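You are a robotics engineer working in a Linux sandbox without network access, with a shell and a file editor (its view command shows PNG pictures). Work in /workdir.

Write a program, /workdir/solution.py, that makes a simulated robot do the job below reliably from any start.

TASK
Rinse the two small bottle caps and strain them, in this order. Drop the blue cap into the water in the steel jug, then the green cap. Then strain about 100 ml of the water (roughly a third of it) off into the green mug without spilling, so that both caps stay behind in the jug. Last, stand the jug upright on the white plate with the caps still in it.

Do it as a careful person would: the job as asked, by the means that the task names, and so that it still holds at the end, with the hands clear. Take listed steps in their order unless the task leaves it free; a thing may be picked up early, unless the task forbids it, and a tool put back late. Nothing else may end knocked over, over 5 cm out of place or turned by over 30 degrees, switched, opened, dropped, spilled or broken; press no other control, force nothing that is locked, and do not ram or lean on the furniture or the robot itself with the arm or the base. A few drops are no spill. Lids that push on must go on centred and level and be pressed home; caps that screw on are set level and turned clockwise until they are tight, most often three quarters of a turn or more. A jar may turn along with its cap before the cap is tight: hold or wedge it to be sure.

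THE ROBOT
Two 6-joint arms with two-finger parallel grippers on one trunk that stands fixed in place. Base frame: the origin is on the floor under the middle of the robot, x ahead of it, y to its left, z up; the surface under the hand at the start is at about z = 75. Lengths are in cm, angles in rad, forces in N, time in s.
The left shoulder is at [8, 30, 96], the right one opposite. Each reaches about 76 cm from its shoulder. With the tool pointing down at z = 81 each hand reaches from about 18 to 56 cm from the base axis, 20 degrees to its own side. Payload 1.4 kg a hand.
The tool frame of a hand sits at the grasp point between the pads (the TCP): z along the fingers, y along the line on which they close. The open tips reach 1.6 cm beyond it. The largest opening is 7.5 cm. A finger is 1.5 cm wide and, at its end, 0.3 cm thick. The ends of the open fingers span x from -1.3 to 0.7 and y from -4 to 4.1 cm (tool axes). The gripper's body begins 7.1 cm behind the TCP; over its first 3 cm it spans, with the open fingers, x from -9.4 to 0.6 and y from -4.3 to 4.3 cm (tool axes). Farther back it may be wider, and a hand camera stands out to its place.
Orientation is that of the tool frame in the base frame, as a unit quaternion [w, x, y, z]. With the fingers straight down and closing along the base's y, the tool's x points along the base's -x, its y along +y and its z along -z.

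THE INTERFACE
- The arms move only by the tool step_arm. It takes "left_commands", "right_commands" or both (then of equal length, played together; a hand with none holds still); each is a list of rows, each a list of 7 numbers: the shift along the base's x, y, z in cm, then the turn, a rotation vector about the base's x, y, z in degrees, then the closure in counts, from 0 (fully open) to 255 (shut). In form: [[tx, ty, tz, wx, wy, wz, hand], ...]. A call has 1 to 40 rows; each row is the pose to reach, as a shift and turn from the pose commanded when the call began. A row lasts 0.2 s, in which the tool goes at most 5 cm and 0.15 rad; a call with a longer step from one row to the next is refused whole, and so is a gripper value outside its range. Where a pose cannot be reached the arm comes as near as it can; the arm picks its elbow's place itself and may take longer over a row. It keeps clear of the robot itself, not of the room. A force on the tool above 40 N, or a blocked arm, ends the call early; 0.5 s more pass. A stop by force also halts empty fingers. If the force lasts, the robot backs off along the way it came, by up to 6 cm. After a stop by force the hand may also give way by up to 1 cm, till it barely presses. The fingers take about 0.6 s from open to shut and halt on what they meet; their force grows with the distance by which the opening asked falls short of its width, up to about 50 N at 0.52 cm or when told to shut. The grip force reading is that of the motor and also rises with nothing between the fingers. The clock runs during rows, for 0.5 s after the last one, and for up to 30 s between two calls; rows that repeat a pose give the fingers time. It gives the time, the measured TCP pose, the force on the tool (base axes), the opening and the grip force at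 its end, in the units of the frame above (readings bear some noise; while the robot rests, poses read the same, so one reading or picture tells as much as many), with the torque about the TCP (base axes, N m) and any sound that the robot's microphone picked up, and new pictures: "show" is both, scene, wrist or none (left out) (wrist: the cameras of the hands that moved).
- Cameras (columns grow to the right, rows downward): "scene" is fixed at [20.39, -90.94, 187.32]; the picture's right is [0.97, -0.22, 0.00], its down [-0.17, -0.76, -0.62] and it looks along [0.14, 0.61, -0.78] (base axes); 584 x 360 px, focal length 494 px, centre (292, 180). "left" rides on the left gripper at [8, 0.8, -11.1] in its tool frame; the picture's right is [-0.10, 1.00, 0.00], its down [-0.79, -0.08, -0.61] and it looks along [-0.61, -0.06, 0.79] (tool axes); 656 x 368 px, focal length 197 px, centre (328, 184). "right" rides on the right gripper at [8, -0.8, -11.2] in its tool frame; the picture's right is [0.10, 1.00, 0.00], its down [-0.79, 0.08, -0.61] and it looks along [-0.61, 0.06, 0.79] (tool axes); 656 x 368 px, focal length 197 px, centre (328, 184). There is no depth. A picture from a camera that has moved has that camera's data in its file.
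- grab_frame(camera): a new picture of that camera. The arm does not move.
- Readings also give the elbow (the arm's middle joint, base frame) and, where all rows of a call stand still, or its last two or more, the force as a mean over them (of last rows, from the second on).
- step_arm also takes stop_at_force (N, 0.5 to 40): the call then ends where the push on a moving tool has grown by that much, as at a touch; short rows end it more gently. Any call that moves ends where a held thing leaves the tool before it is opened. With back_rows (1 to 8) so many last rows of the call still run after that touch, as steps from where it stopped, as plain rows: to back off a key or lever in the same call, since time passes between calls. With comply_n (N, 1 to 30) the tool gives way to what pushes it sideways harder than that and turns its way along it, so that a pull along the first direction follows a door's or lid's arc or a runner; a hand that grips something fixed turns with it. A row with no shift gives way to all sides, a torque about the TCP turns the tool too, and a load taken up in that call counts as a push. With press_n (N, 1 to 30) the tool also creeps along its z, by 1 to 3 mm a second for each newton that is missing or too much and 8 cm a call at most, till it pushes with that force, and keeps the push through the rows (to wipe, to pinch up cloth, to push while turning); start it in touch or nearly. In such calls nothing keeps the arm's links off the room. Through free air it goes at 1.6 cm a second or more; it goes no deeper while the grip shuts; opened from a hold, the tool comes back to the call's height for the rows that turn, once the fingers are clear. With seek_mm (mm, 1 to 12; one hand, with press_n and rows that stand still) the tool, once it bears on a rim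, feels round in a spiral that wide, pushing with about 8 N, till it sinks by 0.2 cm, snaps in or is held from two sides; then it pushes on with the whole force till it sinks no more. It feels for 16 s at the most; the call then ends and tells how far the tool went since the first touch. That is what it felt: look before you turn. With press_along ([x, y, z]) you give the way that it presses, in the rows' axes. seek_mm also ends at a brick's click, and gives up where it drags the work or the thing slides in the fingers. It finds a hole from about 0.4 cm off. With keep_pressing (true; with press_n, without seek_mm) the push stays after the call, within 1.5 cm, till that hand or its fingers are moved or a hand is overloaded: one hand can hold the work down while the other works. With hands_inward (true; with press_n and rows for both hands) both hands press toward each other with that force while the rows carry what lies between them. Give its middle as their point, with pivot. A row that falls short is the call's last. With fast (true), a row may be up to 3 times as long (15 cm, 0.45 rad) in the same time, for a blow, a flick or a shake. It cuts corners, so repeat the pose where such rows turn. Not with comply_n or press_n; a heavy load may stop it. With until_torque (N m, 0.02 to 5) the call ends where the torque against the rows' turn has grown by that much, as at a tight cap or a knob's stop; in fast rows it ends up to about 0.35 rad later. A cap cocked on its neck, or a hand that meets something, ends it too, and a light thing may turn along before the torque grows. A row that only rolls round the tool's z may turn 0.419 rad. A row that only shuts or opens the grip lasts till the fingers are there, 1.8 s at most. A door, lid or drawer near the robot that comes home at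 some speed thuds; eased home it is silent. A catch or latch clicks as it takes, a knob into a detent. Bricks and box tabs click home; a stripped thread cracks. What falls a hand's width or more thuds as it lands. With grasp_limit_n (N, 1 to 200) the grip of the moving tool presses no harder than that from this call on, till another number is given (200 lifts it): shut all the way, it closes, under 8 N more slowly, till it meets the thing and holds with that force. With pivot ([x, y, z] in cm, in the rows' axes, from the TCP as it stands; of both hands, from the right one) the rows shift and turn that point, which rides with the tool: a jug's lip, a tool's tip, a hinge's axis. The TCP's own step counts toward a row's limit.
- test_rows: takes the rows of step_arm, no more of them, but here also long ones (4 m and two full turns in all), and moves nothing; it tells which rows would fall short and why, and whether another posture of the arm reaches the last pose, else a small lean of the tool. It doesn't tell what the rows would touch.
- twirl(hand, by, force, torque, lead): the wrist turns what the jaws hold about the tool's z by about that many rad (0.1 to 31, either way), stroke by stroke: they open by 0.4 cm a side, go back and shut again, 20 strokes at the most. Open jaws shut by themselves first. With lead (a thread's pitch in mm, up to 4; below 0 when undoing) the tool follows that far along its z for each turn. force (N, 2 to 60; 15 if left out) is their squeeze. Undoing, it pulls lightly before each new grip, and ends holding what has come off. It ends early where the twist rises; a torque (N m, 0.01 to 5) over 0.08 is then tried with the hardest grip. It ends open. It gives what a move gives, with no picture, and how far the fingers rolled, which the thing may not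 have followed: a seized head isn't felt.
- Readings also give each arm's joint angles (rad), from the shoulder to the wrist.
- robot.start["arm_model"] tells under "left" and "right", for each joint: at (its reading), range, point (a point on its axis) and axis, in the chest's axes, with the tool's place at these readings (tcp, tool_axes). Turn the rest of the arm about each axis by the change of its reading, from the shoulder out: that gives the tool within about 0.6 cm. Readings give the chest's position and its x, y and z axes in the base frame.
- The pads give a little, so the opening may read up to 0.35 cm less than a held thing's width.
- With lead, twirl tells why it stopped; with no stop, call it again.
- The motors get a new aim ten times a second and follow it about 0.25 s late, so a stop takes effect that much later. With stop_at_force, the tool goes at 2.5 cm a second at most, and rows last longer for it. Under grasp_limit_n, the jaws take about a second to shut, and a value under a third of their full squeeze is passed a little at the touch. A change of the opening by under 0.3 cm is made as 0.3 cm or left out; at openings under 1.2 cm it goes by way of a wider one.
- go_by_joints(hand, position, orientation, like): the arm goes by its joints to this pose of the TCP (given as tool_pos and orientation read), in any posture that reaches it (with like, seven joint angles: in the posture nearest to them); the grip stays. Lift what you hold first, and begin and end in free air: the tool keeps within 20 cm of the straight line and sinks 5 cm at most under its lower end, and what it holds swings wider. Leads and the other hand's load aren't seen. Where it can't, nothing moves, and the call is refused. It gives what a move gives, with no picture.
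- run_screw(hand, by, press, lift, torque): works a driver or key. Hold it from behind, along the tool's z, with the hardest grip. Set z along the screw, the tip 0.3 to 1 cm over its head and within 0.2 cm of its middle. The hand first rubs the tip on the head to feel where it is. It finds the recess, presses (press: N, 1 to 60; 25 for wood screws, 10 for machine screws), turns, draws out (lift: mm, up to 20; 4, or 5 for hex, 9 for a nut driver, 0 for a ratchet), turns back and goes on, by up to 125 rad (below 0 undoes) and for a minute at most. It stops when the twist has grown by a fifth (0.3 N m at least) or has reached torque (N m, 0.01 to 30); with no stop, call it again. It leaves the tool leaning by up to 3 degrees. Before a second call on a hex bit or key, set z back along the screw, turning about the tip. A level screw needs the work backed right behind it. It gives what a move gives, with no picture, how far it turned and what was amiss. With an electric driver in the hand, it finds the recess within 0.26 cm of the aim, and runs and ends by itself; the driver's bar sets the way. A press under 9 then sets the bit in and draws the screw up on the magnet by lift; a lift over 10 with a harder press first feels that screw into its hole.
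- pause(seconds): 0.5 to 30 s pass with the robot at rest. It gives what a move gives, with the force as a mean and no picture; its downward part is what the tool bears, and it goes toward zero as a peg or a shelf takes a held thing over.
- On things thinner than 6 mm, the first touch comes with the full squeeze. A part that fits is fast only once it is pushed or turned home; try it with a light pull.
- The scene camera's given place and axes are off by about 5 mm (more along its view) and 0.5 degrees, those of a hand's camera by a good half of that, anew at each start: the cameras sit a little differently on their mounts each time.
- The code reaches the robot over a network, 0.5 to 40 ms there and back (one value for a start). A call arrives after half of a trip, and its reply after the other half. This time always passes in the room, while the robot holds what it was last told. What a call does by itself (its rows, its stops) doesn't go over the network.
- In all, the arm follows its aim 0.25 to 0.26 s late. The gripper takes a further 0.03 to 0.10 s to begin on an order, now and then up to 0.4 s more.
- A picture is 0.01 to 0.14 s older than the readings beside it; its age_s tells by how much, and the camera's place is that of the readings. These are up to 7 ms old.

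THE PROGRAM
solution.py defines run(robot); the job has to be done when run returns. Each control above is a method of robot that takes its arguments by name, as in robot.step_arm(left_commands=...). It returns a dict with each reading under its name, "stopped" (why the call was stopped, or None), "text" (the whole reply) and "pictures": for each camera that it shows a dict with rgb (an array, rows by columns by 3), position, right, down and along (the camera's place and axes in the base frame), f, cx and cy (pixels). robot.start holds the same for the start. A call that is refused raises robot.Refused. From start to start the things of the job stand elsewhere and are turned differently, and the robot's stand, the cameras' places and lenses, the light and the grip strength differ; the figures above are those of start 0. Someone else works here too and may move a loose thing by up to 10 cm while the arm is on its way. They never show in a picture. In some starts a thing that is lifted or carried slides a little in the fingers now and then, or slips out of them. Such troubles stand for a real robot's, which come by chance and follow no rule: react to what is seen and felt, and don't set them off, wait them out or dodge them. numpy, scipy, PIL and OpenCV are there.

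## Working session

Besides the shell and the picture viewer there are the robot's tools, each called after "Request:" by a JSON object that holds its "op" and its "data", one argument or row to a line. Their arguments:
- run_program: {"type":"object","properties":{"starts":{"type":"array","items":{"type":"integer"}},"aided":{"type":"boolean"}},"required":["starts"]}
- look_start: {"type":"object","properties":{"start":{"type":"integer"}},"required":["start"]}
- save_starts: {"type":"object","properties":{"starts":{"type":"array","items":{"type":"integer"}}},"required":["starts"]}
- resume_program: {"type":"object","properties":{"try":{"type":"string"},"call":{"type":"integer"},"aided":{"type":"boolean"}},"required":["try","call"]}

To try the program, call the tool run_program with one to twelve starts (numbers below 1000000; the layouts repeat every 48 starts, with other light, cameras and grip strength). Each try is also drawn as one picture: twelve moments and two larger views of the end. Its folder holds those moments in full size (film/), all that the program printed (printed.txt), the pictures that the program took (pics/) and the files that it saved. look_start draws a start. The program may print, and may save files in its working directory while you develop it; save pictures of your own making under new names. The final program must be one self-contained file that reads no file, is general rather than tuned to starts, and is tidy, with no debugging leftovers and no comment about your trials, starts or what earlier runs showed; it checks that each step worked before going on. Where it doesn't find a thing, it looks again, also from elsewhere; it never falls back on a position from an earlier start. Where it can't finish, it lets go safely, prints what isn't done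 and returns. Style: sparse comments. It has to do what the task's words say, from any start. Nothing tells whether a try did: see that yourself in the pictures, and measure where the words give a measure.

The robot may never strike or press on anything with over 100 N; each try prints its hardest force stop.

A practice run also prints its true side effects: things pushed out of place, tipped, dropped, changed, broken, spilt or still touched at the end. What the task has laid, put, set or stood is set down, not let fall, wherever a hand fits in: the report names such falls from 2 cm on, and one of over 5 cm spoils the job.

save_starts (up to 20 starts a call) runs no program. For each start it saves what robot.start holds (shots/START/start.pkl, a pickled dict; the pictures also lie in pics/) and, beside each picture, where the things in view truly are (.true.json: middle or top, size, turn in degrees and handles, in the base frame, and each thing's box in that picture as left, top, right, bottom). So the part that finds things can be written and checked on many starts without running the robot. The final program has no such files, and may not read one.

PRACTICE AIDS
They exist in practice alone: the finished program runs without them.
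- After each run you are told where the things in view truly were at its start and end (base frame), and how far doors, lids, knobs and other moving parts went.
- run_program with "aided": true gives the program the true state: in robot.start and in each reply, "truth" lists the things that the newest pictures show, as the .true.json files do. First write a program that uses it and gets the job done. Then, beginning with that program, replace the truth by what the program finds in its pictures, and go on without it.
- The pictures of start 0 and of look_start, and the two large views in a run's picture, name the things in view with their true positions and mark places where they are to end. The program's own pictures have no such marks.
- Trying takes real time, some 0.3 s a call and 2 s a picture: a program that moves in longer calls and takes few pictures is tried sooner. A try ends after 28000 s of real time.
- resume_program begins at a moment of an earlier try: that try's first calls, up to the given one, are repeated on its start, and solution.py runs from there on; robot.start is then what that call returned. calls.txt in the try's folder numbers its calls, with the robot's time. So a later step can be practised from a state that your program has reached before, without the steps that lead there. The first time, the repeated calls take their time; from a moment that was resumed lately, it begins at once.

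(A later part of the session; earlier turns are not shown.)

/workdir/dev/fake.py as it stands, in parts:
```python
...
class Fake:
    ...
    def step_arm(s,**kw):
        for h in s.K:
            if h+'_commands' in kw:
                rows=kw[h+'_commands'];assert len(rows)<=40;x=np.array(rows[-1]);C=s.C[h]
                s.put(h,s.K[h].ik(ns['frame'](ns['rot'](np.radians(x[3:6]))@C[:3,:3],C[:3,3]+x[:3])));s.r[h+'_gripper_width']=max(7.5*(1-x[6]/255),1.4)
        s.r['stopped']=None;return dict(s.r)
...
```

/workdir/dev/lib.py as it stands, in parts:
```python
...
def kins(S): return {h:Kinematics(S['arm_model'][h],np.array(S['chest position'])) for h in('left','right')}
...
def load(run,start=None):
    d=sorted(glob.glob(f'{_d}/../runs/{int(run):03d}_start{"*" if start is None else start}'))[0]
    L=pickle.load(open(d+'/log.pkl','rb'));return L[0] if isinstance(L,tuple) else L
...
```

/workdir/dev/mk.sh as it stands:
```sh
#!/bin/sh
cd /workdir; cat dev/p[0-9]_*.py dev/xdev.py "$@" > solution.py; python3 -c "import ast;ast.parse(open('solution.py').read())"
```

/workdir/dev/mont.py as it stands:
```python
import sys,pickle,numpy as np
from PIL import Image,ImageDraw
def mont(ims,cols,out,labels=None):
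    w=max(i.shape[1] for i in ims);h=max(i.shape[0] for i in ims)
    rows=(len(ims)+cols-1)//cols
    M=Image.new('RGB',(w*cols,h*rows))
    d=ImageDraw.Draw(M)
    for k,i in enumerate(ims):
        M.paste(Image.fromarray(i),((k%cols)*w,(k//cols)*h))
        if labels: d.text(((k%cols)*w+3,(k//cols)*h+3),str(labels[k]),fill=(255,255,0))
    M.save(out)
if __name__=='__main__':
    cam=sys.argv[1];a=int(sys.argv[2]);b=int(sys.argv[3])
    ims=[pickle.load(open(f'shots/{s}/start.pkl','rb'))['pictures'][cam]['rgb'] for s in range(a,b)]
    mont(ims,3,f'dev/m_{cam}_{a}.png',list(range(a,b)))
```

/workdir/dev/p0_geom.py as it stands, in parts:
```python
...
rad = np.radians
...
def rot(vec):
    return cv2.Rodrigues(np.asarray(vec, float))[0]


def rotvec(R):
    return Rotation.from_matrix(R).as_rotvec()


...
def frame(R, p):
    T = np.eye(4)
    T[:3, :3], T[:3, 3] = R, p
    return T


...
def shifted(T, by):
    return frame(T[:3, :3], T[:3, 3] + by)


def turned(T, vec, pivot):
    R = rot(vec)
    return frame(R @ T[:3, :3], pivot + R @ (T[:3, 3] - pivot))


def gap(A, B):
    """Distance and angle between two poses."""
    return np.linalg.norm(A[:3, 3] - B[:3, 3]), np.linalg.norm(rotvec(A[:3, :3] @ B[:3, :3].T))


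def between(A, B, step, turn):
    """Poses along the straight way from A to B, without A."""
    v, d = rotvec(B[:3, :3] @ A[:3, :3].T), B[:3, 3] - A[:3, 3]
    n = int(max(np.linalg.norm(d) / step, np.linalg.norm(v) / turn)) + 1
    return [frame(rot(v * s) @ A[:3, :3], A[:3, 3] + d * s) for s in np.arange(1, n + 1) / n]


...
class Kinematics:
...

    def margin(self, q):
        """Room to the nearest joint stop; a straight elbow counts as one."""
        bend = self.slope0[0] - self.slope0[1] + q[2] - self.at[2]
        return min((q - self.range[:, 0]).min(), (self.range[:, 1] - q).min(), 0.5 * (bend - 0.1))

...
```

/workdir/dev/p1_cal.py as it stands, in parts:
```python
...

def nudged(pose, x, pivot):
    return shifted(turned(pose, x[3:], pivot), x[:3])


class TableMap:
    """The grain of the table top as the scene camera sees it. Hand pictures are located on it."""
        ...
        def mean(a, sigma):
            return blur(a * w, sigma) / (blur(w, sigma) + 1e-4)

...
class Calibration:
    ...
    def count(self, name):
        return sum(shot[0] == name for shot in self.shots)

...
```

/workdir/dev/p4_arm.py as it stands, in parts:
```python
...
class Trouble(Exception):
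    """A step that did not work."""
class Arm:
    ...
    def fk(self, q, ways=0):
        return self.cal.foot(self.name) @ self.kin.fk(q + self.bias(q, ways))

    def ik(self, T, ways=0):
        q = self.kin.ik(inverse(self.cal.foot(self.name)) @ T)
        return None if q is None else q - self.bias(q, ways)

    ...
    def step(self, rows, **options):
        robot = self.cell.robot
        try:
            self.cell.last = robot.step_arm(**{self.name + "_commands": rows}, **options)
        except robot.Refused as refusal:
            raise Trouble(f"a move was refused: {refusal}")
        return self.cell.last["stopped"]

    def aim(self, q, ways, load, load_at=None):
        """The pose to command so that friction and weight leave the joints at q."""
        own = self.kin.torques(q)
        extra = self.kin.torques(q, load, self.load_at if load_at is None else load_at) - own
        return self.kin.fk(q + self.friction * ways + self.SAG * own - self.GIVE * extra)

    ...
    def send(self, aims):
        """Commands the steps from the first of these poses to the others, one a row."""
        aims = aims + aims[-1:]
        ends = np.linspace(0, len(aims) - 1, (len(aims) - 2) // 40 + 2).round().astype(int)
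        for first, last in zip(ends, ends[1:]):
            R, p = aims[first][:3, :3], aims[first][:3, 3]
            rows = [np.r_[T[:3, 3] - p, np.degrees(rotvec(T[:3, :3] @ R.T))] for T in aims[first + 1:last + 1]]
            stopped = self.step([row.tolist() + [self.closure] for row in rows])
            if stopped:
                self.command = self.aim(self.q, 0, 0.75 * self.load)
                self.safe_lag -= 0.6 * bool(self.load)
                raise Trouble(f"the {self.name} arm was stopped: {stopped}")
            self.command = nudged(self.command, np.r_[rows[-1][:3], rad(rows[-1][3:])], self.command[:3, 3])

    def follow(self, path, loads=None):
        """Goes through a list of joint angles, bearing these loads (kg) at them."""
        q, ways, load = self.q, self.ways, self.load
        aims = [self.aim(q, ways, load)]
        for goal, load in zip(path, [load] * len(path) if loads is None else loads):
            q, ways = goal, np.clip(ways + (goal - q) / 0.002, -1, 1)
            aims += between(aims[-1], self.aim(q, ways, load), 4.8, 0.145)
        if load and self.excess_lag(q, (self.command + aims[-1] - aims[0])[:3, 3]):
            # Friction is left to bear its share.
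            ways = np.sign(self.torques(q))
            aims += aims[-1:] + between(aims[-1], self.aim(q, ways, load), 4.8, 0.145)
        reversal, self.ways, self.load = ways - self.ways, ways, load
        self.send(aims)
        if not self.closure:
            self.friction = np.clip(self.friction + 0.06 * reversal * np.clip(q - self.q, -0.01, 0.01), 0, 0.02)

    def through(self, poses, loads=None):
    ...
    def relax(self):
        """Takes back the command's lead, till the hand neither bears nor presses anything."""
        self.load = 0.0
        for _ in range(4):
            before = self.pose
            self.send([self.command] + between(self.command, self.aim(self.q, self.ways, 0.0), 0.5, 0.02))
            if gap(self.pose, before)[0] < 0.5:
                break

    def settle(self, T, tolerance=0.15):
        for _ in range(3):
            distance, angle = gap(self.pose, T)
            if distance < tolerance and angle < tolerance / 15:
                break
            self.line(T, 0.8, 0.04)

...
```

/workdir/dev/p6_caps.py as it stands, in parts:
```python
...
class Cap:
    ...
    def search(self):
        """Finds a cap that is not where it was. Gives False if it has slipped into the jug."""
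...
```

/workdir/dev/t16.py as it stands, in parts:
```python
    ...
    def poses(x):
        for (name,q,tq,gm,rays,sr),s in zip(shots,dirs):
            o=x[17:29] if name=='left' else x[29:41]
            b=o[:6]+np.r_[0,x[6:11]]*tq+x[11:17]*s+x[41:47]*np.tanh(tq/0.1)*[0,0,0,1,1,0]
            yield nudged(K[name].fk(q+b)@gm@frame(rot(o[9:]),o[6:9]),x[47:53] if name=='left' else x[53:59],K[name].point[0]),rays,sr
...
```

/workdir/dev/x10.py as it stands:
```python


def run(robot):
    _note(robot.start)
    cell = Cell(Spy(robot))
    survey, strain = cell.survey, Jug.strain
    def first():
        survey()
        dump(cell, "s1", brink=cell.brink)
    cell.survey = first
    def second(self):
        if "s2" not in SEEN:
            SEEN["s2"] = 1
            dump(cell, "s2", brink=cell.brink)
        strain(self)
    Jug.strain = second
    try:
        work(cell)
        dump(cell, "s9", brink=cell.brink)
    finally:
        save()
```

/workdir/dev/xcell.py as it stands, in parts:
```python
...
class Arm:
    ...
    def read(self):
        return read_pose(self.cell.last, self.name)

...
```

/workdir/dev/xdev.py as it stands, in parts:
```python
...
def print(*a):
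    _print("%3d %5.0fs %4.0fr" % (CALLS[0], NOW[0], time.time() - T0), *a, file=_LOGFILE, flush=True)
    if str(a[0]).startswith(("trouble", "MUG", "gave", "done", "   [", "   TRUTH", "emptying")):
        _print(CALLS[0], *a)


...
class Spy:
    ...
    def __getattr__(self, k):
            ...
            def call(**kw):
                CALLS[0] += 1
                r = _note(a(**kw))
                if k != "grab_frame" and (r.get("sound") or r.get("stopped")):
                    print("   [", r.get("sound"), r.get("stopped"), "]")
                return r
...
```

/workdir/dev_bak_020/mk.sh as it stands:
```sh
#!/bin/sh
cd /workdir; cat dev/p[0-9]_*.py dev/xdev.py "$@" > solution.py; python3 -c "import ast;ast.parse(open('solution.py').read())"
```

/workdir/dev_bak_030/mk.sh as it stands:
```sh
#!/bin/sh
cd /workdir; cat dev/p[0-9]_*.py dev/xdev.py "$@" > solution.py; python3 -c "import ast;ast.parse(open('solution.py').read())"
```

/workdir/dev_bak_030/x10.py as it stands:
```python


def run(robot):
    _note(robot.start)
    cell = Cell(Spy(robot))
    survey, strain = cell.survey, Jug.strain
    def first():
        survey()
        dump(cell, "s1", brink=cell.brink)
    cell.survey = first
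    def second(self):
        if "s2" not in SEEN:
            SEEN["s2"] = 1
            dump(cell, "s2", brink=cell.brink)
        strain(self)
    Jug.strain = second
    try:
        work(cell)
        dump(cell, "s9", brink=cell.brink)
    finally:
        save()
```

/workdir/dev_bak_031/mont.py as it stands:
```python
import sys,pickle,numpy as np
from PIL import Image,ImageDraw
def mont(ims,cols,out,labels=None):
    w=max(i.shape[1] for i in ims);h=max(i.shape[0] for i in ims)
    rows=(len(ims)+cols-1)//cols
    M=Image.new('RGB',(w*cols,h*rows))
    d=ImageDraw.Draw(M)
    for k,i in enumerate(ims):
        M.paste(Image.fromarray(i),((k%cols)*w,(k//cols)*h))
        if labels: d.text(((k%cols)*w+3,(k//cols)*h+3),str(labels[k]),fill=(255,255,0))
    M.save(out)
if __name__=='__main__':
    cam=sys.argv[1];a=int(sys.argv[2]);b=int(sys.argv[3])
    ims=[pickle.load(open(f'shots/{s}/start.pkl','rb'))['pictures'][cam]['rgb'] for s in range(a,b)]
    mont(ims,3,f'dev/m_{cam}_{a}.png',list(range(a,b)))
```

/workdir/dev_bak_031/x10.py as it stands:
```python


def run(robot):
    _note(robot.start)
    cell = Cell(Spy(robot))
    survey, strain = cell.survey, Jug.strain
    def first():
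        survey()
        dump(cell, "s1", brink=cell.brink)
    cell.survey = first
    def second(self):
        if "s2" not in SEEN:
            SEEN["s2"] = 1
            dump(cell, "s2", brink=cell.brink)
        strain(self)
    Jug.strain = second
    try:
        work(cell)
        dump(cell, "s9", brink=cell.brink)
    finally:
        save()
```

```bash
cd /workdir && cat > dev/t89.py <<'E'
import sys;sys.path.insert(0,'dev')
from lib import *
d=sys.argv[1]; lo,hi=eval(sys.argv[2])
LOG,M=pickle.load(open(d+'/log.pkl','rb'))
S=pickle.load(open(d+'/s1.pkl','rb'))
K=kins(S['start'])
np.set_printoptions(precision=3)
for m in M:
    if lo<=m['call']<=hi: print(m['call'],m['arm'][0],'q',m['q'],'cmd-q',None if m['cmd'] is None else np.round(np.degrees(m['cmd']-m['q']),1),'ways',np.round(m['ways'],1),'F',m['force'],'m %.2f'%K[m['arm']].margin(m['q']), np.round(K[m['arm']].fk(m['q'])[:3,3],1))
for n in ('s1','s2','s9'):
    S=pickle.load(open(d+'/%s.pkl'%n,'rb')); print(n,{h:np.round(np.degrees(a['friction']),2) for h,a in S['arms'].items()})
E
python dev/t89.py runs/033_start5 160,192; python dev/t89.py runs/033_start15 216,226; awk '$1>=150 && $1<=172' runs/033_start5/log.txt | cut -c1-150
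```

```text
162 r q [-0.29   0.346  1.635  1.107  1.237 -1.232] cmd-q [ 0.  -2.   0.1 -0.9 -0.8 -0.5] ways [-1. -1.  1. -1. -1. -1.] F [2.9, -0.5, -4.4] m 0.43 [ 40.6 -38.8  92.1]
163 r q [-0.602  0.419  1.768  1.066  0.82  -1.581] cmd-q [-0.2 -0.2 -0.3  0.7 -3.4 -1.1] ways [-1.   1.   0.6  1.  -1.  -1. ] F [-1.0, 1.6, -2.8] m 0.47 [ 38.4 -42.4  88.4]
165 r q [-0.771  0.714  1.658  1.292  0.539 -1.974] cmd-q [-0.2 -0.7 -0.1  1.7 -4.5 -2.5] ways [-1.  1. -1.  1. -1. -1.] F [-0.6, 4.2, -3.4] m 0.09 [ 37.8 -43.9  84.8]
166 r q [-0.771  0.71   1.677  1.281  0.525 -1.976] cmd-q [-0.2 -2.2  0.4  1.3 -4.2 -4.1] ways [-0.9 -1.   1.  -1.  -1.  -1. ] F [3.8, -1.9, -6.3] m 0.08 [ 37.7 -43.6  84.8]
167 r q [-0.77   0.691  1.679  1.272  0.525 -1.977] cmd-q [-0.2 -1.4 -0.9  2.5 -3.1 -5.7] ways [-0.6 -1.  -1.   0.8  1.  -1. ] F [2.5, 0.5, -5.3] m 0.08 [ 37.9 -43.8  85.2]
169 l q [ 0.141  0.517  1.346  0.843  1.581 -0.82 ] cmd-q [ 0.   0.4 -0.2 -0.7  0.1  0. ] ways [ 1.  1. -1. -1. -1. -1.] F [-8.5, 1.6, -2.2] m 0.50 [53.6 26.7 94.6]
170 l q [ 1.093  0.81   1.199  0.278  1.566 -1.623] cmd-q [ 0.1  0.4  0.4 -1.1 -0.  -0. ] ways [ 1.  1. -1. -1. -1. -1.] F [-3.9, 5.9, -0.5] m 0.43 [ 39.3 -25.   93.6]
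172 l q [0.899 1.004 0.761 0.4   1.635 1.489] cmd-q [ 0.2 -0.3  2.1 -1.8  0.9  0.4] ways [-1.  1. -1.  1.  1.  1.] F [2.2, -2.2, 0.2] m 0.21 [ 46.6 -26.4  97.4]
175 l q [-0.002  0.609  1.141  0.916  1.609  0.74 ] cmd-q [-0.1 -1.2  0.4  0.6  0.1 -0.2] ways [-1. -1.  1.  1. -1. -1.] F [7.7, -0.8, 1.7] m 0.40 [56.4 27.8 96.2]
176 l q [-0.859  0.211  1.51   1.412  1.593  0.028] cmd-q [-0.2 -0.7  0.2  0.5  0.  -0.3] ways [-1. -1.  1.  1. -1. -1.] F [2.0, 2.8, 1.9] m 0.12 [ 24.4  51.7 100. ]
177 r q [-0.768  0.644  1.649  1.342  0.525 -1.976] cmd-q [-0.2 -1.5 -0.9  3.  -3.2 -5.5] ways [-0.2 -1.  -1.   1.   0.8 -0.4] F [1.1, 0.9, -6.4] m 0.08 [ 38.  -43.8  87.6]
179 r q [-0.768  0.644  1.648  1.351  0.525 -1.976] cmd-q [  7.8 -12.7   2.9  -7.6 -10.9  13.3] ways [ 1. -1.  1. -1. -1.  1.] F [0.3, 2.4, -5.4] m 0.08 [ 37.9 -43.7  87.7]
181 r q [-0.501  0.206  2.03   0.869  0.419 -1.468] cmd-q [  9.4 -11.1   3.4 -27.4  -4.5  33.6] ways [ 0.  1.  1.  1.  1. -1.] F [0.4, -0.8, -2.9] m 0.38 [ 39.3 -32.9  93.3]
183 r q [-0.449  0.003  2.398  0.579  0.414 -1.25 ] cmd-q [ 11.8 -11.8   3.1 -29.4  -0.9  36.6] ways [ 0.  1.  1.  1.  1. -1.] F [0.3, -0.1, -2.9] m 0.38 [ 34.  -28.5  90.5]
185 r q [-0.311 -0.045  2.649  0.115  0.454 -0.958] cmd-q [ 12.6  -9.   -0.6 -21.9   3.1  28.3] ways [ 0.  1.  1.  1.  1. -1.] F [-1.3, -0.1, -2.0] m 0.41 [ 32.5 -24.5  87. ]
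187 r q [-0.309  0.248  2.73  -0.265  0.466 -0.958] cmd-q [ 12.8 -11.7   1.8 -15.2   6.6  25.6] ways [ 0.2  1.   1.  -1.   1.   0.3] F [-1.7, 1.1, 1.1] m 0.32 [ 32.5 -24.6  80.9]
188 r q [-0.403  0.37   2.602  0.045  0.319 -1.239] cmd-q [  5.4  -6.4   7.8 -17.8   8.9  16.1] ways [ 0.2  1.   1.  -1.   1.   0.3] F [1.4, 0.7, 4.8] m 0.28 [ 32.1 -25.4  80.9]
190 r q [-0.335  0.264  2.674 -0.075  0.433 -1.127] cmd-q [ 0.5 -1.5 -0.1 -0.1  0.4  1.4] ways [ 1. -1.  1. -1.  1.  1.] F [1.4, -1.3, -2.0] m 0.38 [ 32.  -24.9  80.9]
191 r q [-0.34   0.26   2.688 -0.098  0.431 -1.127] cmd-q [ 0.5 -0.4 -0.4  1.2  0.6  0.2] ways [ 1. -1.  1. -1.  1.  1.] F [0.9, 0.5, 0.6] m 0.37 [ 31.9 -24.9  80.9]
192 r q [-0.335  0.26   2.688 -0.101  0.447 -1.127] cmd-q [ 0.2 -0.4 -0.4  1.4 -0.3  0.2] ways [ 1. -1.  1. -1.  1.  1.] F [-0.4, 0.1, 1.7] m 0.37 [ 31.9 -25.   80.7]
s1 {'left': array([0.16, 0.56, 0.37, 0.13, 0.44, 0.31]), 'right': array([0.21, 0.55, 0.38, 0.23, 0.37, 0.38])}
s2 {'left': array([0.16, 0.52, 0.37, 0.13, 0.39, 0.3 ]), 'right': array([0.19, 0.58, 0.42, 0.28, 0.39, 0.32])}
s9 {'left': array([0.12, 0.59, 0.35, 0.  , 0.34, 0.34]), 'right': array([0.16, 0.61, 0.47, 0.26, 0.42, 0.27])}
216 l q [ 1.007  0.382  2.244 -0.339  2.147  0.496] cmd-q [-0.2  0.5  1.1 -0.  -0.9  0.2] ways [-1.  1.  1. -1. -1.  1.] F [0.4, -0.5, 1.3] m 0.81 [35.5 -2.9 84.5]
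219 l q [ 0.923  0.548  2.136 -0.443  2.079  0.431] cmd-q [-0.   0.7  0.2  0.1 -0.6 -0.2] ways [-1.  1. -1. -1. -1. -1.] F [-1.7, 0.8, 3.0] m 0.90 [39.8 -3.9 81.9]
220 l q [ 0.929  0.552  2.152 -0.44   2.089  0.438] cmd-q [0.1 0.7 1.  0.4 0.  0.1] ways [0.9 1.  1.  0.2 1.  0.6] F [-1.2, 1.7, 0.6] m 0.90 [39.2 -3.4 81.2]
221 l q [ 0.927  0.553  2.124 -0.44   2.08   0.428] cmd-q [ 0.4  0.2  0.8  0.3 -0.2  0. ] ways [ 1.   0.6 -1.  -0.1 -0.5 -1. ] F [-1.7, 3.1, 2.0] m 0.89 [39.8 -4.2 82. ]
222 l q [ 0.934  0.553  2.164 -0.447  2.087  0.44 ] cmd-q [ 0.3 -0.6  1.   0.6  0.3  0.3] ways [ 1.  -0.6  1.  -0.4  1.   1. ] F [2.4, -2.5, -0.3] m 0.89 [38.8 -3.3 80.9]
223 l q [ 0.932  0.553  2.164 -0.454  2.091  0.44 ] cmd-q [ 0.3 -0.4  0.7  0.6  0.1  0.3] ways [ 1.  -0.6  1.  -0.4  1.   1. ] F [1.0, -1.6, 0.7] m 0.89 [39.  -3.3 81. ]
224 l q [ 0.932  0.553  2.164 -0.454  2.091  0.44 ] cmd-q [ 0.3 -0.4  0.7  0.6  0.1  0.3] ways [ 1.  -0.6  1.  -0.4  1.   1. ] F [0.5, -0.2, -0.4] m 0.89 [39.  -3.3 81. ]
225 l q [ 1.005  0.246  2.161 -0.134  2.14   0.494] cmd-q [ 0.2 -0.9  0.4  0.8 -0.1  0.2] ways [ 0.6 -1.  -1.   1.   0.7  0.6] F [1.5, 0.4, -1.8] m 0.89 [35.7 -3.3 89.9]
226 l q [ 1.005  0.246  2.161 -0.134  2.14   0.494] cmd-q [ 0.2 -0.9  0.4  0.8 -0.1  0.2] ways [ 0.6 -1.  -1.   1.   0.7  0.6] F [0.6, -0.9, -2.6] m 0.89 [35.7 -3.3 89.9]
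s1 {'left': array([0.13, 0.79, 0.68, 0.08, 0.26, 0.22]), 'right': array([0.29, 0.62, 0.17, 0.27, 0.39, 0.39])}
s2 {'left': array([0.12, 0.77, 0.61, 0.22, 0.27, 0.25]), 'right': array([0.29, 0.62, 0.17, 0.27, 0.39, 0.39])}
s9 {'left': array([0.13, 0.67, 0.67, 0.23, 0.3 , 0.21]), 'right': array([0.14, 0.46, 0.3 , 0.26, 0.33, 0.4 ])}
150   324s  993r    hang 58 seen 8.1 droop 8.2 tilt 6.3 true 6 [ 0.3  -0.25 -0.25]
151   324s  995r    moved? [58, 59] mug False near 0.68 hidden 0.00 [0. 0.] [ 0.19 -0.05 -0.  ]
151   324s  995r >> Jug  tip
151   324s  995r tip az 60 skew 0 rise 0.0 water 338 keep 243
153   327s 1046r    hang 60 seen 8.4 droop 8.2 tilt 31.7 true 31 [ 0.27 -0.27 -0.16]
155   329s 1082r    hang 61 seen 8.4 droop 8.2 tilt 37.7 true 37 [ 0.26 -0.29 -0.11]
156   329s 1086r    moved? [61, 62] mug False near 0.67 hidden 0.00 [0. 0.] [ 0.19 -0.05 -0.  ]
158   334s 1216r    hang 63 seen 8.4 droop 8.2 tilt 53.0 true 53 [ 0.23 -0.26  0.03]
161   339s 1410r    hang 64 seen 8.3 droop 8.2 tilt 56.4 true 56 [ 0.24 -0.38 -0.  ]
164   344s 1557r    hang 65 seen 8.3 droop 8.2 tilt 20.4 true 20 [ 0.29 -0.29 -0.17]
165   347s 1610r    off right [-0.09 -0.1  -0.12] 1.9 deg load 0.48
166   348s 1618r    off right [-0.18  0.21 -0.25] 2.1 deg load 0.48
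168   349s 1626r    hang 66 seen 10.8 droop 10.8 tilt 2.6 true 2 [ 0.31 -0.34 -0.18]
168   349s 1626r >> Jug  measure
171   359s 1690r    near [67] mug 0.67 hidden 0.00 [0.08 0.05] [ 0.27 -0.01 -0.  ]
171   359s 1690r    steps [67] peak 0.214 at 40 ml, from 1.0
```

```bash
cd /workdir && cat > dev/t90.py <<'E'
import sys;sys.path.insert(0,'dev')
from lib import *
Q=[];src=[]
for d in sorted(glob.glob('runs/0[123][0-9]_start*')):
    try: LOG,M=pickle.load(open(d+'/log.pkl','rb'))
    except Exception as e: continue
    for m in M:
        if isinstance(m,dict): Q.append(m['q']);src.append(d[5:]+':%s'%m.get('call'))
Q=np.array(Q);np.set_printoptions(precision=3)
print(len(Q))
for j in range(6):
    o=np.argsort(Q[:,j]); print(j,'low',Q[o[:8],j],'high',Q[o[-8:],j])
for i in np.where(abs(Q[:,5])>1.955)[0]: print(src[i],round(Q[i,5],3),end='; ')
E
python dev/t90.py
cat > solution.py <<'E'
import numpy as np
def run(robot):
    print({k: v for k, v in robot.start.items() if k not in ("pictures", "text", "arm_model", "truth") and not k.startswith("left")})
    print(robot.start["text"])
    r = robot.step_arm(right_commands=[[0, 0, 0, 0, 0, 0, 255]] * 3)
    print(r["right_tool_pos"], r["right_joint angles"], r["text"][:300])
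E
```

```text
7621
0 low [-0.965 -0.965 -0.963 -0.963 -0.908 -0.904 -0.904 -0.902] high [1.159 1.159 1.161 1.189 1.19  1.19  1.194 1.269]
1 low [-0.824 -0.532 -0.449 -0.351 -0.321 -0.241 -0.225 -0.223] high [1.365 1.37  1.372 1.374 1.382 1.442 1.452 1.452]
2 low [0.325 0.358 0.358 0.38  0.387 0.398 0.407 0.412] high [2.89  2.929 2.937 2.941 2.946 2.958 2.96  3.005]
3 low [-1.415 -1.415 -1.414 -1.414 -1.407 -1.401 -1.363 -1.36 ] high [1.527 1.527 1.527 1.529 1.529 1.529 1.529 1.531]
4 low [0.295 0.297 0.298 0.319 0.326 0.328 0.33  0.386] high [2.772 2.773 2.773 2.777 2.777 2.784 2.784 2.787]
5 low [-1.977 -1.977 -1.976 -1.976 -1.976 -1.976 -1.974 -1.974] high [1.977 1.977 1.981 1.983 1.983 1.986 1.995 2.035]
013_start6:118 1.974; 013_start6:135 1.977; 013_start6:151 1.977; 014_start2:49 1.983; 014_start2:52 1.986; 014_start9:181 1.962; 020_start2:47 1.983; 020_start2:50 1.981; 020_start20:72 -1.969; 020_start20:75 -1.97; 020_start9:206 -1.958; 021_start20:72 -1.967; 021_start20:75 -1.97; 021_start20:216 -1.974; 021_start20:218 -1.976; 021_start20:223 -1.965; 021_start20:225 -1.972; 021_start3:200 1.957; 021_start3:202 1.957; 021_start30:74 -1.958; 021_start30:95 -1.958; 021_start7:256 -1.969; 026_start0:162 1.962; 031_start0:164 1.995; 031_start2:47 1.977; 031_start2:49 1.977; 031_start2:246 1.97; 031_start2:276 1.962; 031_start20:75 -1.969; 031_start20:78 -1.969; 031_start20:97 -1.97; 031_start20:99 -1.967; 031_start20:102 -1.967; 031_start20:139 -1.967; 031_start20:175 -1.969; 031_start20:199 -1.967; 031_start20:213 -1.977; 031_start20:250 -1.965; 031_start20:287 -1.965; 031_start20:311 -1.972; 031_start20:325 -1.965; 031_start20:363 -1.972; 031_start30:78 -1.963; 031_start30:81 -1.967; 031_start30:105 -1.974; 031_start30:112 -1.974; 031_start7:198 -1.957; 033_start21:194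 2.035; 033_start4:164 1.976; 033_start5:165 -1.974; 033_start5:166 -1.976; 033_start5:167 -1.977; 033_start5:177 -1.976; 033_start5:179 -1.976; 
```

Request:
{"op": "resume_program", "data": {
  "try": "033_start5",
  "call": 179
}}

```text
start 5: the program ran to its end; ended at 385 s after 1 calls; force stops 0; side effects: milk jug is still touched; picture: runs/034_start5/film.png
truly, at the start (base frame, cm): lid middle [32.0, 6.1, 75.6], turned -90.0 degrees; steel milk jug middle [38.3, -6.8, 80.5], turned 172.0 degrees; lid middle [26.0, -14.9, 75.5], turned -90.0 degrees; mug middle [44.9, -29.4, 79.7], turned -155.0 degrees; side plate middle [66.3, 6.5, 76.0], turned -57.0 degrees
truly, at the end (base frame, cm): lid middle [42.9, -38.5, 82.2], turned -61.0 degrees; steel milk jug middle [40.0, -40.6, 86.7], turned -120.0 degrees; mug middle [44.9, -29.4, 79.7], turned -155.0 degrees; side plate middle [66.3, 6.5, 76.0], turned -57.0 degrees
{'stopped': None, 'time': 383.5, 'right_tool_pos': [37.95, -43.71, 87.73], 'right_orientation': [0.431, -0.375, 0.762, 0.305], 'right_force': [1.4, 3.0, -5.3], 'right_moment': [0.0, 0.61, -0.25], 'right_gripper_width': 1.24, 'right_grip_force': 52.1, 'right_joint angles': [-0.768, 0.644, 0.0, 1.648, 1.351, 0.525, -1.976], 'right_elbow': [18.8, -42.37, 117.11], 'right hand out of reach, approached as far as the arm can': 'row 1 (row 1: joint 6 at its end (1 is at the shoulder); short by 0.3 cm and 0.052 rad)', "right joints allow a turn about the tool's z of": [4.189, 0.0], 'chest position': [-0.0, -0.01, 96.0], 'chest axes': [[1.0, 0.0, -0.0001], [0.0, 1.0, 0.0001], [0.0001, -0.0001, 1.0]]}
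time: 383.5
left_tool_pos: [24.4, 51.68, 100.0]
left_orientation: [-0.002, -0.429, 0.903, 0.012]
left_force: [2.4, 2.2, 0.6]
left_moment: [0.02, 0.0, 0.07]
left_gripper_width: 7.5
left_grip_force: 0.0
left_joint angles: [-0.859, 0.211, 0.0, 1.51, 1.412, 1.593, 0.028]
left_elbow: [10.9, 35.7, 121.8]
right_tool_pos: [37.95, -43.71, 87.73]
right_orientation: [0.431, -0.375, 0.762, 0.305]
right_force: [1.4, 3.0, -5.3]
right_moment: [0.0, 0.61, -0.25]
right_gripper_width: 1.24
right_grip_force: 52.1
right_joint angles: [-0.768, 0.644, 0.0, 1.648, 1.351, 0.525, -1.976]
right_elbow: [18.8, -42.37, 117.11]
right hand out of reach, approached as far as the arm can: row 1 (row 1: joint 6 at its end (1 is at the shoulder); short by 0.3 cm and 0.052 rad)
right joints allow a turn about the tool's z of: [4.189, 0.0]
chest position: [-0.0, -0.01, 96.0]
chest axes: [[1.0, 0.0, -0.0001], [0.0, 1.0, 0.0001], [0.0001, -0.0001, 1.0]]
[37.96, -43.71, 87.74] [-0.768, 0.644, 0.0, 1.648, 1.351, 0.525, -1.976] time: 384.6
left_tool_pos: [24.4, 51.68, 100.0]
left_orientation: [-0.002, -0.429, 0.903, 0.012]
left_force: [3.0, 0.5, 0.5]
left_mean force: [2.32, 1.83, 0.85]
left_moment: [0.07, 0.0, 0.04]
left_gripper_width: 7.5
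left_grip_force: 0.0
left_joint angles: [-0.859, 0.211, 0.0, 1.511, 1.414, 1.593, 0.
```

```bash
cd /workdir && cat > dev/t91.py <<'E'
import sys,re;sys.path.insert(0,'dev')
from lib import *
for d in sorted(glob.glob('runs/02[016]_start*')+glob.glob('runs/03[13]_start*')):
    try:
        LOG,M=pickle.load(open(d+'/log.pkl','rb')); S=pickle.load(open(d+'/s1.pkl','rb'))
    except Exception as e: continue
    K=kins(S['start']); out=[]
    for m in M:
        r=K[m['arm']].range
        if m['cmd'] is None: out.append('%d:far'%m['call'])
        else:
            e=np.maximum(r[:,0]-m['cmd'],m['cmd']-r[:,1])
            if e.max()>-0.01: out.append('%d:j%d %+.2f'%(m['call'],e.argmax(),e.max()))
    f=d+'/log.txt' if os.path.exists(d+'/log.txt') else d+'/printed.txt'
    for l in open(f):
        x=re.search(r'^ *(\d+) .* off \w+ \[(.*)\] ([\d.]+) deg load ([\d.]+)',l)
        if x and (np.linalg.norm(np.array(x[2].split(),float))>3.3 or float(x[3])>6): out.append('OFF %s [%s] %s'%(x[1],x[2],x[3]))
    if out: print(d[5:],'; '.join(out))
E
python dev/t91.py
```

```text
021_start31 143:far; 145:far; 146:far; 149:far; 151:far; 152:far; 153:far; 155:far; 158:far; 160:far; 161:far; 162:far; 165:far; 167:far; 168:far; 171:far; 173:far; 174:far; 175:far; 178:far; 180:far; 181:far; 182:far; 185:far; 187:far; 188:far; 191:far; 193:far; 194:far; 195:far; 198:far; 200:far; 201:far; 204:far; 206:far; 207:far; 208:far; 211:far; 213:far; 214:far; 217:far; 219:far; 220:far; 221:far
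026_start1 OFF 208 [1.65 1.13 2.59] 9.5
026_start17 28:j3 +0.04; 32:j3 +0.03
031_start0 51:j3 +0.00
033_start16 9:j3 -0.00; 23:j3 -0.01; 44:j3 -0.01; 51:j3 +0.03; 54:j3 -0.00; 103:j3 -0.01; 142:j3 -0.01; 189:j3 -0.01; 215:j3 -0.01; 262:j3 +0.02
033_start4 OFF 278 [2.45 1.11 4.16] 9.6
033_start5 167:j5 +0.02; 177:j5 +0.01; OFF 179 [-3.33 -4.49 -5.85] 3.6
```

```bash
cd /workdir && cat > dev/t92.py <<'E'
import sys,re;sys.path.insert(0,'dev')
from lib import *
R=[]
for d in sorted(glob.glob('runs/02[6]_start*')+glob.glob('runs/03[13]_start*')):
    try:
        LOG,M=pickle.load(open(d+'/log.pkl','rb')); S=pickle.load(open(d+'/s9.pkl','rb'))
    except Exception as e: continue
    for a,b in zip(M,M[1:]):
        if a['arm']!=b['arm'] or a['cmd'] is None or b['cmd'] is None or abs(a['load']-b['load'])>1e-6 or b['call']!=a['call']+1: continue
        dq=b['q']-a['q']
        if abs(dq).max()>0.06: continue
        dw=b['ways']-a['ways']
        for j in range(6):
            if abs(dw[j])>1.7:
                f=np.degrees((b['cmd']-a['cmd']-dq)[j]/dw[j])
                R.append((j,f,abs(b['all'][j]),b['load'],np.degrees(S['arms'][b['arm']]['friction'][j]),np.degrees(dq[j]*np.sign(dw[j]))))
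R=np.array(R)
for j in range(6):
    r=R[R[:,0]==j]
    print('joint',j,len(r))
    edges=np.percentile(r[:,2],[0,25,50,75,100])
    for lo,hi in zip(edges,edges[1:]):
        s=r[(r[:,2]>=lo)&(r[:,2]<=hi)]
        m=s[:,5]>0.08
        print('   torque %.2f-%.2f n %d moved %d  f median %.2f  (q25 %.2f q75 %.2f)  learned %.2f  load %.2f'%(lo,hi,len(s),m.sum(),np.median(s[m,1]),*np.percentile(s[m,1],[25,75]),np.median(s[:,4]),s[:,3].mean()))
        if j==0: break
E
python dev/t92.py
```

```text
joint 0 38
   torque 0.00-0.00 n 38 moved 38  f median 0.15  (q25 0.10 q75 0.18)  learned 0.17  load 0.25
joint 1 114
   torque 5.21-8.74 n 29 moved 25  f median 0.60  (q25 0.52 q75 0.65)  learned 0.61  load 0.25
   torque 8.74-10.52 n 28 moved 24  f median 0.71  (q25 0.65 q75 0.80)  learned 0.61  load 0.25
   torque 10.52-11.82 n 28 moved 21  f median 0.71  (q25 0.65 q75 0.86)  learned 0.61  load 0.21
   torque 11.82-16.09 n 29 moved 20  f median 0.70  (q25 0.64 q75 0.76)  learned 0.60  load 0.40
joint 2 230
   torque 2.93-4.77 n 58 moved 46  f median 0.25  (q25 0.17 q75 0.33)  learned 0.38  load 0.04
   torque 4.77-5.47 n 57 moved 55  f median 0.32  (q25 0.20 q75 0.40)  learned 0.37  load 0.12
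   torque 5.47-6.46 n 57 moved 48  f median 0.32  (q25 0.21 q75 0.43)  learned 0.36  load 0.26
   torque 6.46-8.16 n 58 moved 45  f median 0.33  (q25 0.13 q75 0.45)  learned 0.40  load 0.46
joint 3 231
   torque 0.01-0.29 n 58 moved 54  f median 0.14  (q25 0.03 q75 0.21)  learned 0.24  load 0.20
   torque 0.29-0.62 n 58 moved 53  f median 0.12  (q25 0.00 q75 0.20)  learned 0.25  load 0.25
   torque 0.62-1.01 n 58 moved 54  f median 0.22  (q25 0.09 q75 0.28)  learned 0.26  load 0.24
   torque 1.01-2.22 n 58 moved 50  f median 0.20  (q25 0.06 q75 0.32)  learned 0.22  load 0.30
joint 4 175
   torque 0.00-0.01 n 44 moved 44  f median 0.25  (q25 0.16 q75 0.31)  learned 0.37  load 0.07
   torque 0.01-0.09 n 44 moved 44  f median 0.22  (q25 0.18 q75 0.29)  learned 0.38  load 0.16
   torque 0.09-0.27 n 44 moved 44  f median 0.27  (q25 0.21 q75 0.34)  learned 0.38  load 0.33
   torque 0.27-1.30 n 44 moved 38  f median 0.34  (q25 0.30 q75 0.45)  learned 0.37  load 0.39
joint 5 159
   torque 0.00-0.00 n 40 moved 38  f median 0.23  (q25 0.15 q75 0.28)  learned 0.27  load 0.06
   torque 0.00-0.00 n 40 moved 38  f median 0.20  (q25 0.14 q75 0.27)  learned 0.29  load 0.16
   torque 0.00-0.01 n 40 moved 36  f median 0.22  (q25 0.12 q75 0.28)  learned 0.28  load 0.45
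   torque 0.01-0.10 n 40 moved 38  f median 0.19  (q25 0.13 q75 0.26)  learned 0.27  load 0.48
```

```bash
cd /workdir && cat > dev/edit.py <<'E'
def edit(p, pairs):
    s=open(p).read()
    for a,b in pairs:
        assert s.count(a)==1,(a,s.count(a))
        s=s.replace(a,b)
    open(p,'w').write(s)
E
python - <<'E'
import sys; sys.path.insert(0,'dev')
from edit import edit
edit('dev/p0_geom.py',[
('''    def margin(self, q):
''','''    def within_range(self, T):
        q = self.ik(T)
        return T if q is None or self.margin(q) > 0 else self.fk(np.clip(q, *self.range.T))

    def margin(self, q):
''')])
edit('dev/p4_arm.py',[
('''        """Commands the steps from the first of these poses to the others, one a row."""
        aims = aims + aims[-1:]
        ends = np.linspace(0, len(aims) - 1, (len(aims) - 2) // 40 + 2).round().astype(int)
        for first, last in zip(ends, ends[1:]):
            R, p = aims[first][:3, :3], aims[first][:3, 3]
            rows = [np.r_[T[:3, 3] - p, np.degrees(rotvec(T[:3, :3] @ R.T))] for T in aims[first + 1:last + 1]]
            stopped = self.step([row.tolist() + [self.closure] for row in rows])
            if stopped:
                self.command = self.aim(self.q, 0, 0.75 * self.load)
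                self.safe_lag -= 0.6 * bool(self.load)
                raise Trouble(f"the {self.name} arm was stopped: {stopped}")
            self.command = nudged(self.command, np.r_[rows[-1][:3], rad(rows[-1][3:])], self.command[:3, 3])
''','''        """Commands the steps from the first of these poses to the others, a row or more for each."""
        commands = [self.command]
        for T in aims[1:] + aims[-1:]:
            command = nudged(self.command, offset(aims[0], T), self.command[:3, 3])
            commands += between(commands[-1], self.kin.within_range(command), 4.8, 0.145)
        for part in np.array_split(commands[1:], (len(commands) - 2) // 40 + 1):
            rows = [offset(self.command, T) * np.repeat([1, 180 / np.pi], 3) for T in part]
            stopped = self.step([row.tolist() + [self.closure] for row in rows])
            self.command = part[-1]
            if stopped:
                self.command = self.aim(self.q, 0, 0.75 * self.load)
                self.safe_lag -= 0.6 * bool(self.load)
                raise Trouble(f"the {self.name} arm was stopped: {stopped}")
            if any("out of reach" in reading for reading in self.cell.last):
                self.command = self.aim(self.q, self.ways, self.load)
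                if gap(self.command, part[-1]) @ np.array([1, 20]) > 3:
                    raise Trouble(f"the {self.name} arm fell short")
'''),
('''            aims += between(aims[-1], self.aim(q, ways, load), 4.8, 0.145)
        if load''','''            aims.append(self.aim(q, ways, load))
        if load'''),
('''            aims += aims[-1:] + between(aims[-1], self.aim(q, ways, load), 4.8, 0.145)
        reversal, self.ways, self.load = ways - self.ways, ways, load
        self.send(aims)
        if not self.closure:
            self.friction = np.clip(self.friction + 0.06 * reversal * np.clip(q - self.q, -0.01, 0.01), 0, 0.02)
''','''            aims += [aims[-1], self.aim(q, ways, load)]
        # What a joint misses its goal by after turning back tells its friction, and best so in a short move.
        trust = 0.2 if loads is None and abs(q - self.q).max() < 0.06 else 0.06 * (not self.closure)
        reversal, self.ways, self.load = ways - self.ways, ways, load
        self.send(aims)
        self.friction = np.clip(self.friction + trust * reversal * np.clip(q - self.q, -0.012, 0.012), 0, 0.02)
'''),
('''        for _ in range(3):
            distance, angle''','''        for _ in range(4):
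            distance, angle'''),
])
edit('dev/p1_cal.py',[
('''def nudged(pose, x, pivot):
    return shifted(turned(pose, x[3:], pivot), x[:3])


''','')])
edit('dev/p0_geom.py',[
('''def gap(A, B):
    """Distance and angle between two poses."""
    return np.linalg.norm(A[:3, 3] - B[:3, 3]), np.linalg.norm(rotvec(A[:3, :3] @ B[:3, :3].T))
''','''def nudged(T, x, pivot):
    return shifted(turned(T, x[3:], pivot), x[:3])


def offset(A, B):
    """The shift and the turn from one pose to another."""
    return np.r_[B[:3, 3] - A[:3, 3], rotvec(B[:3, :3] @ A[:3, :3].T)]


def gap(A, B):
    """Distance and angle between two poses."""
    return np.linalg.norm(offset(A, B).reshape(2, 3), axis=1)
'''),
('''    v, d = rotvec(B[:3, :3] @ A[:3, :3].T), B[:3, 3] - A[:3, 3]
    n = int(max(np.linalg.norm(d) / step, np.linalg.norm(v) / turn)) + 1
    return [frame(rot(v * s) @ A[:3, :3], A[:3, 3] + d * s) for s in np.arange(1, n + 1) / n]
''','''    n = int(max(gap(A, B) / [step, turn])) + 1
    return [nudged(A, x, A[:3, 3]) for x in np.linspace(0, offset(A, B), n + 1)[1:]]
'''),
])
edit('dev/xdev.py',[
('''                if k != "grab_frame" and (r.get("sound") or r.get("stopped")):
''','''                for key in r:
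                    if "out of reach" in key:
                        print("   [ short:", r[key], "]")
                if k != "grab_frame" and (r.get("sound") or r.get("stopped")):
''')])
for p in ('dev/p7_jug.py','dev/p4_arm.py'):
    s=open(p).read()
    import re
    s=re.sub(r'(gap\([^@\n]*\)) @ np\.array\((\[[^\]]*\])\)',r'\1 @ \2',s)
    open(p,'w').write(s)
E
grep -n "gap(.*@" dev/p*.py | cut -c1-150
python - <<'E'
import sys;sys.path.insert(0,'dev')
from lib import *
S=pickle.load(open('runs/033_start5/s1.pkl','rb'));K=kins(S['start'])
rng=np.random.default_rng(0);e=[]
for h,k in K.items():
    for _ in range(300):
        q=rng.uniform([-1,-.3,.4,-1.5,.4,-2.1],[1.2,1.3,2.8,1.6,2.7,2.1]);T=k.fk(q);q2=k.ik(T)
        if q2 is not None and abs(q2-q).max()<0.5: e.append(gap(k.fk(q2),T))
print(len(e),np.max(e,axis=0)*1000)
A=K['left'].fk(np.array([0,.4,1.6,1,1.5,0]));B=K['left'].fk(np.array([.3,.4,1.2,1,1.2,1]))
P=between(A,B,4.8,.145);print(len(P),gap(P[-1],B),gap(A,P[0]),gap(P[1],P[2]),len(between(A,A,1,1)))
E
```

```text
dev/p4_arm.py:115:                if gap(self.command, part[-1]) @ [1, 20] > 3:
dev/p7_jug.py:118:            for P in sorted(self.resting_places(), key=lambda P: gap(P, J) @ [1, 6]):
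dev/p7_jug.py:119:                way = regrip + gap(P, J) @ [1, 6] / 15
dev/p7_jug.py:231:        if gap(self.cell.things["jug"], goal) @ [1, 15] < 0.8:
dev/p7_jug.py:300:        for P in sorted(self.resting_places(), key=lambda P: gap(P, here) @ [1, 10]):
577 [18.69  1.08]
6 [0. 0.] [4.42 0.13] [4.42 0.13] 1
```

```bash
cd /workdir && dev/mk.sh dev/x10.py; python -c "import ast;ast.parse(open('solution.py').read())"; rm -rf dev_bak_035; mkdir dev_bak_035; cp dev/*.py dev_bak_035
```

```text
(no output)
```

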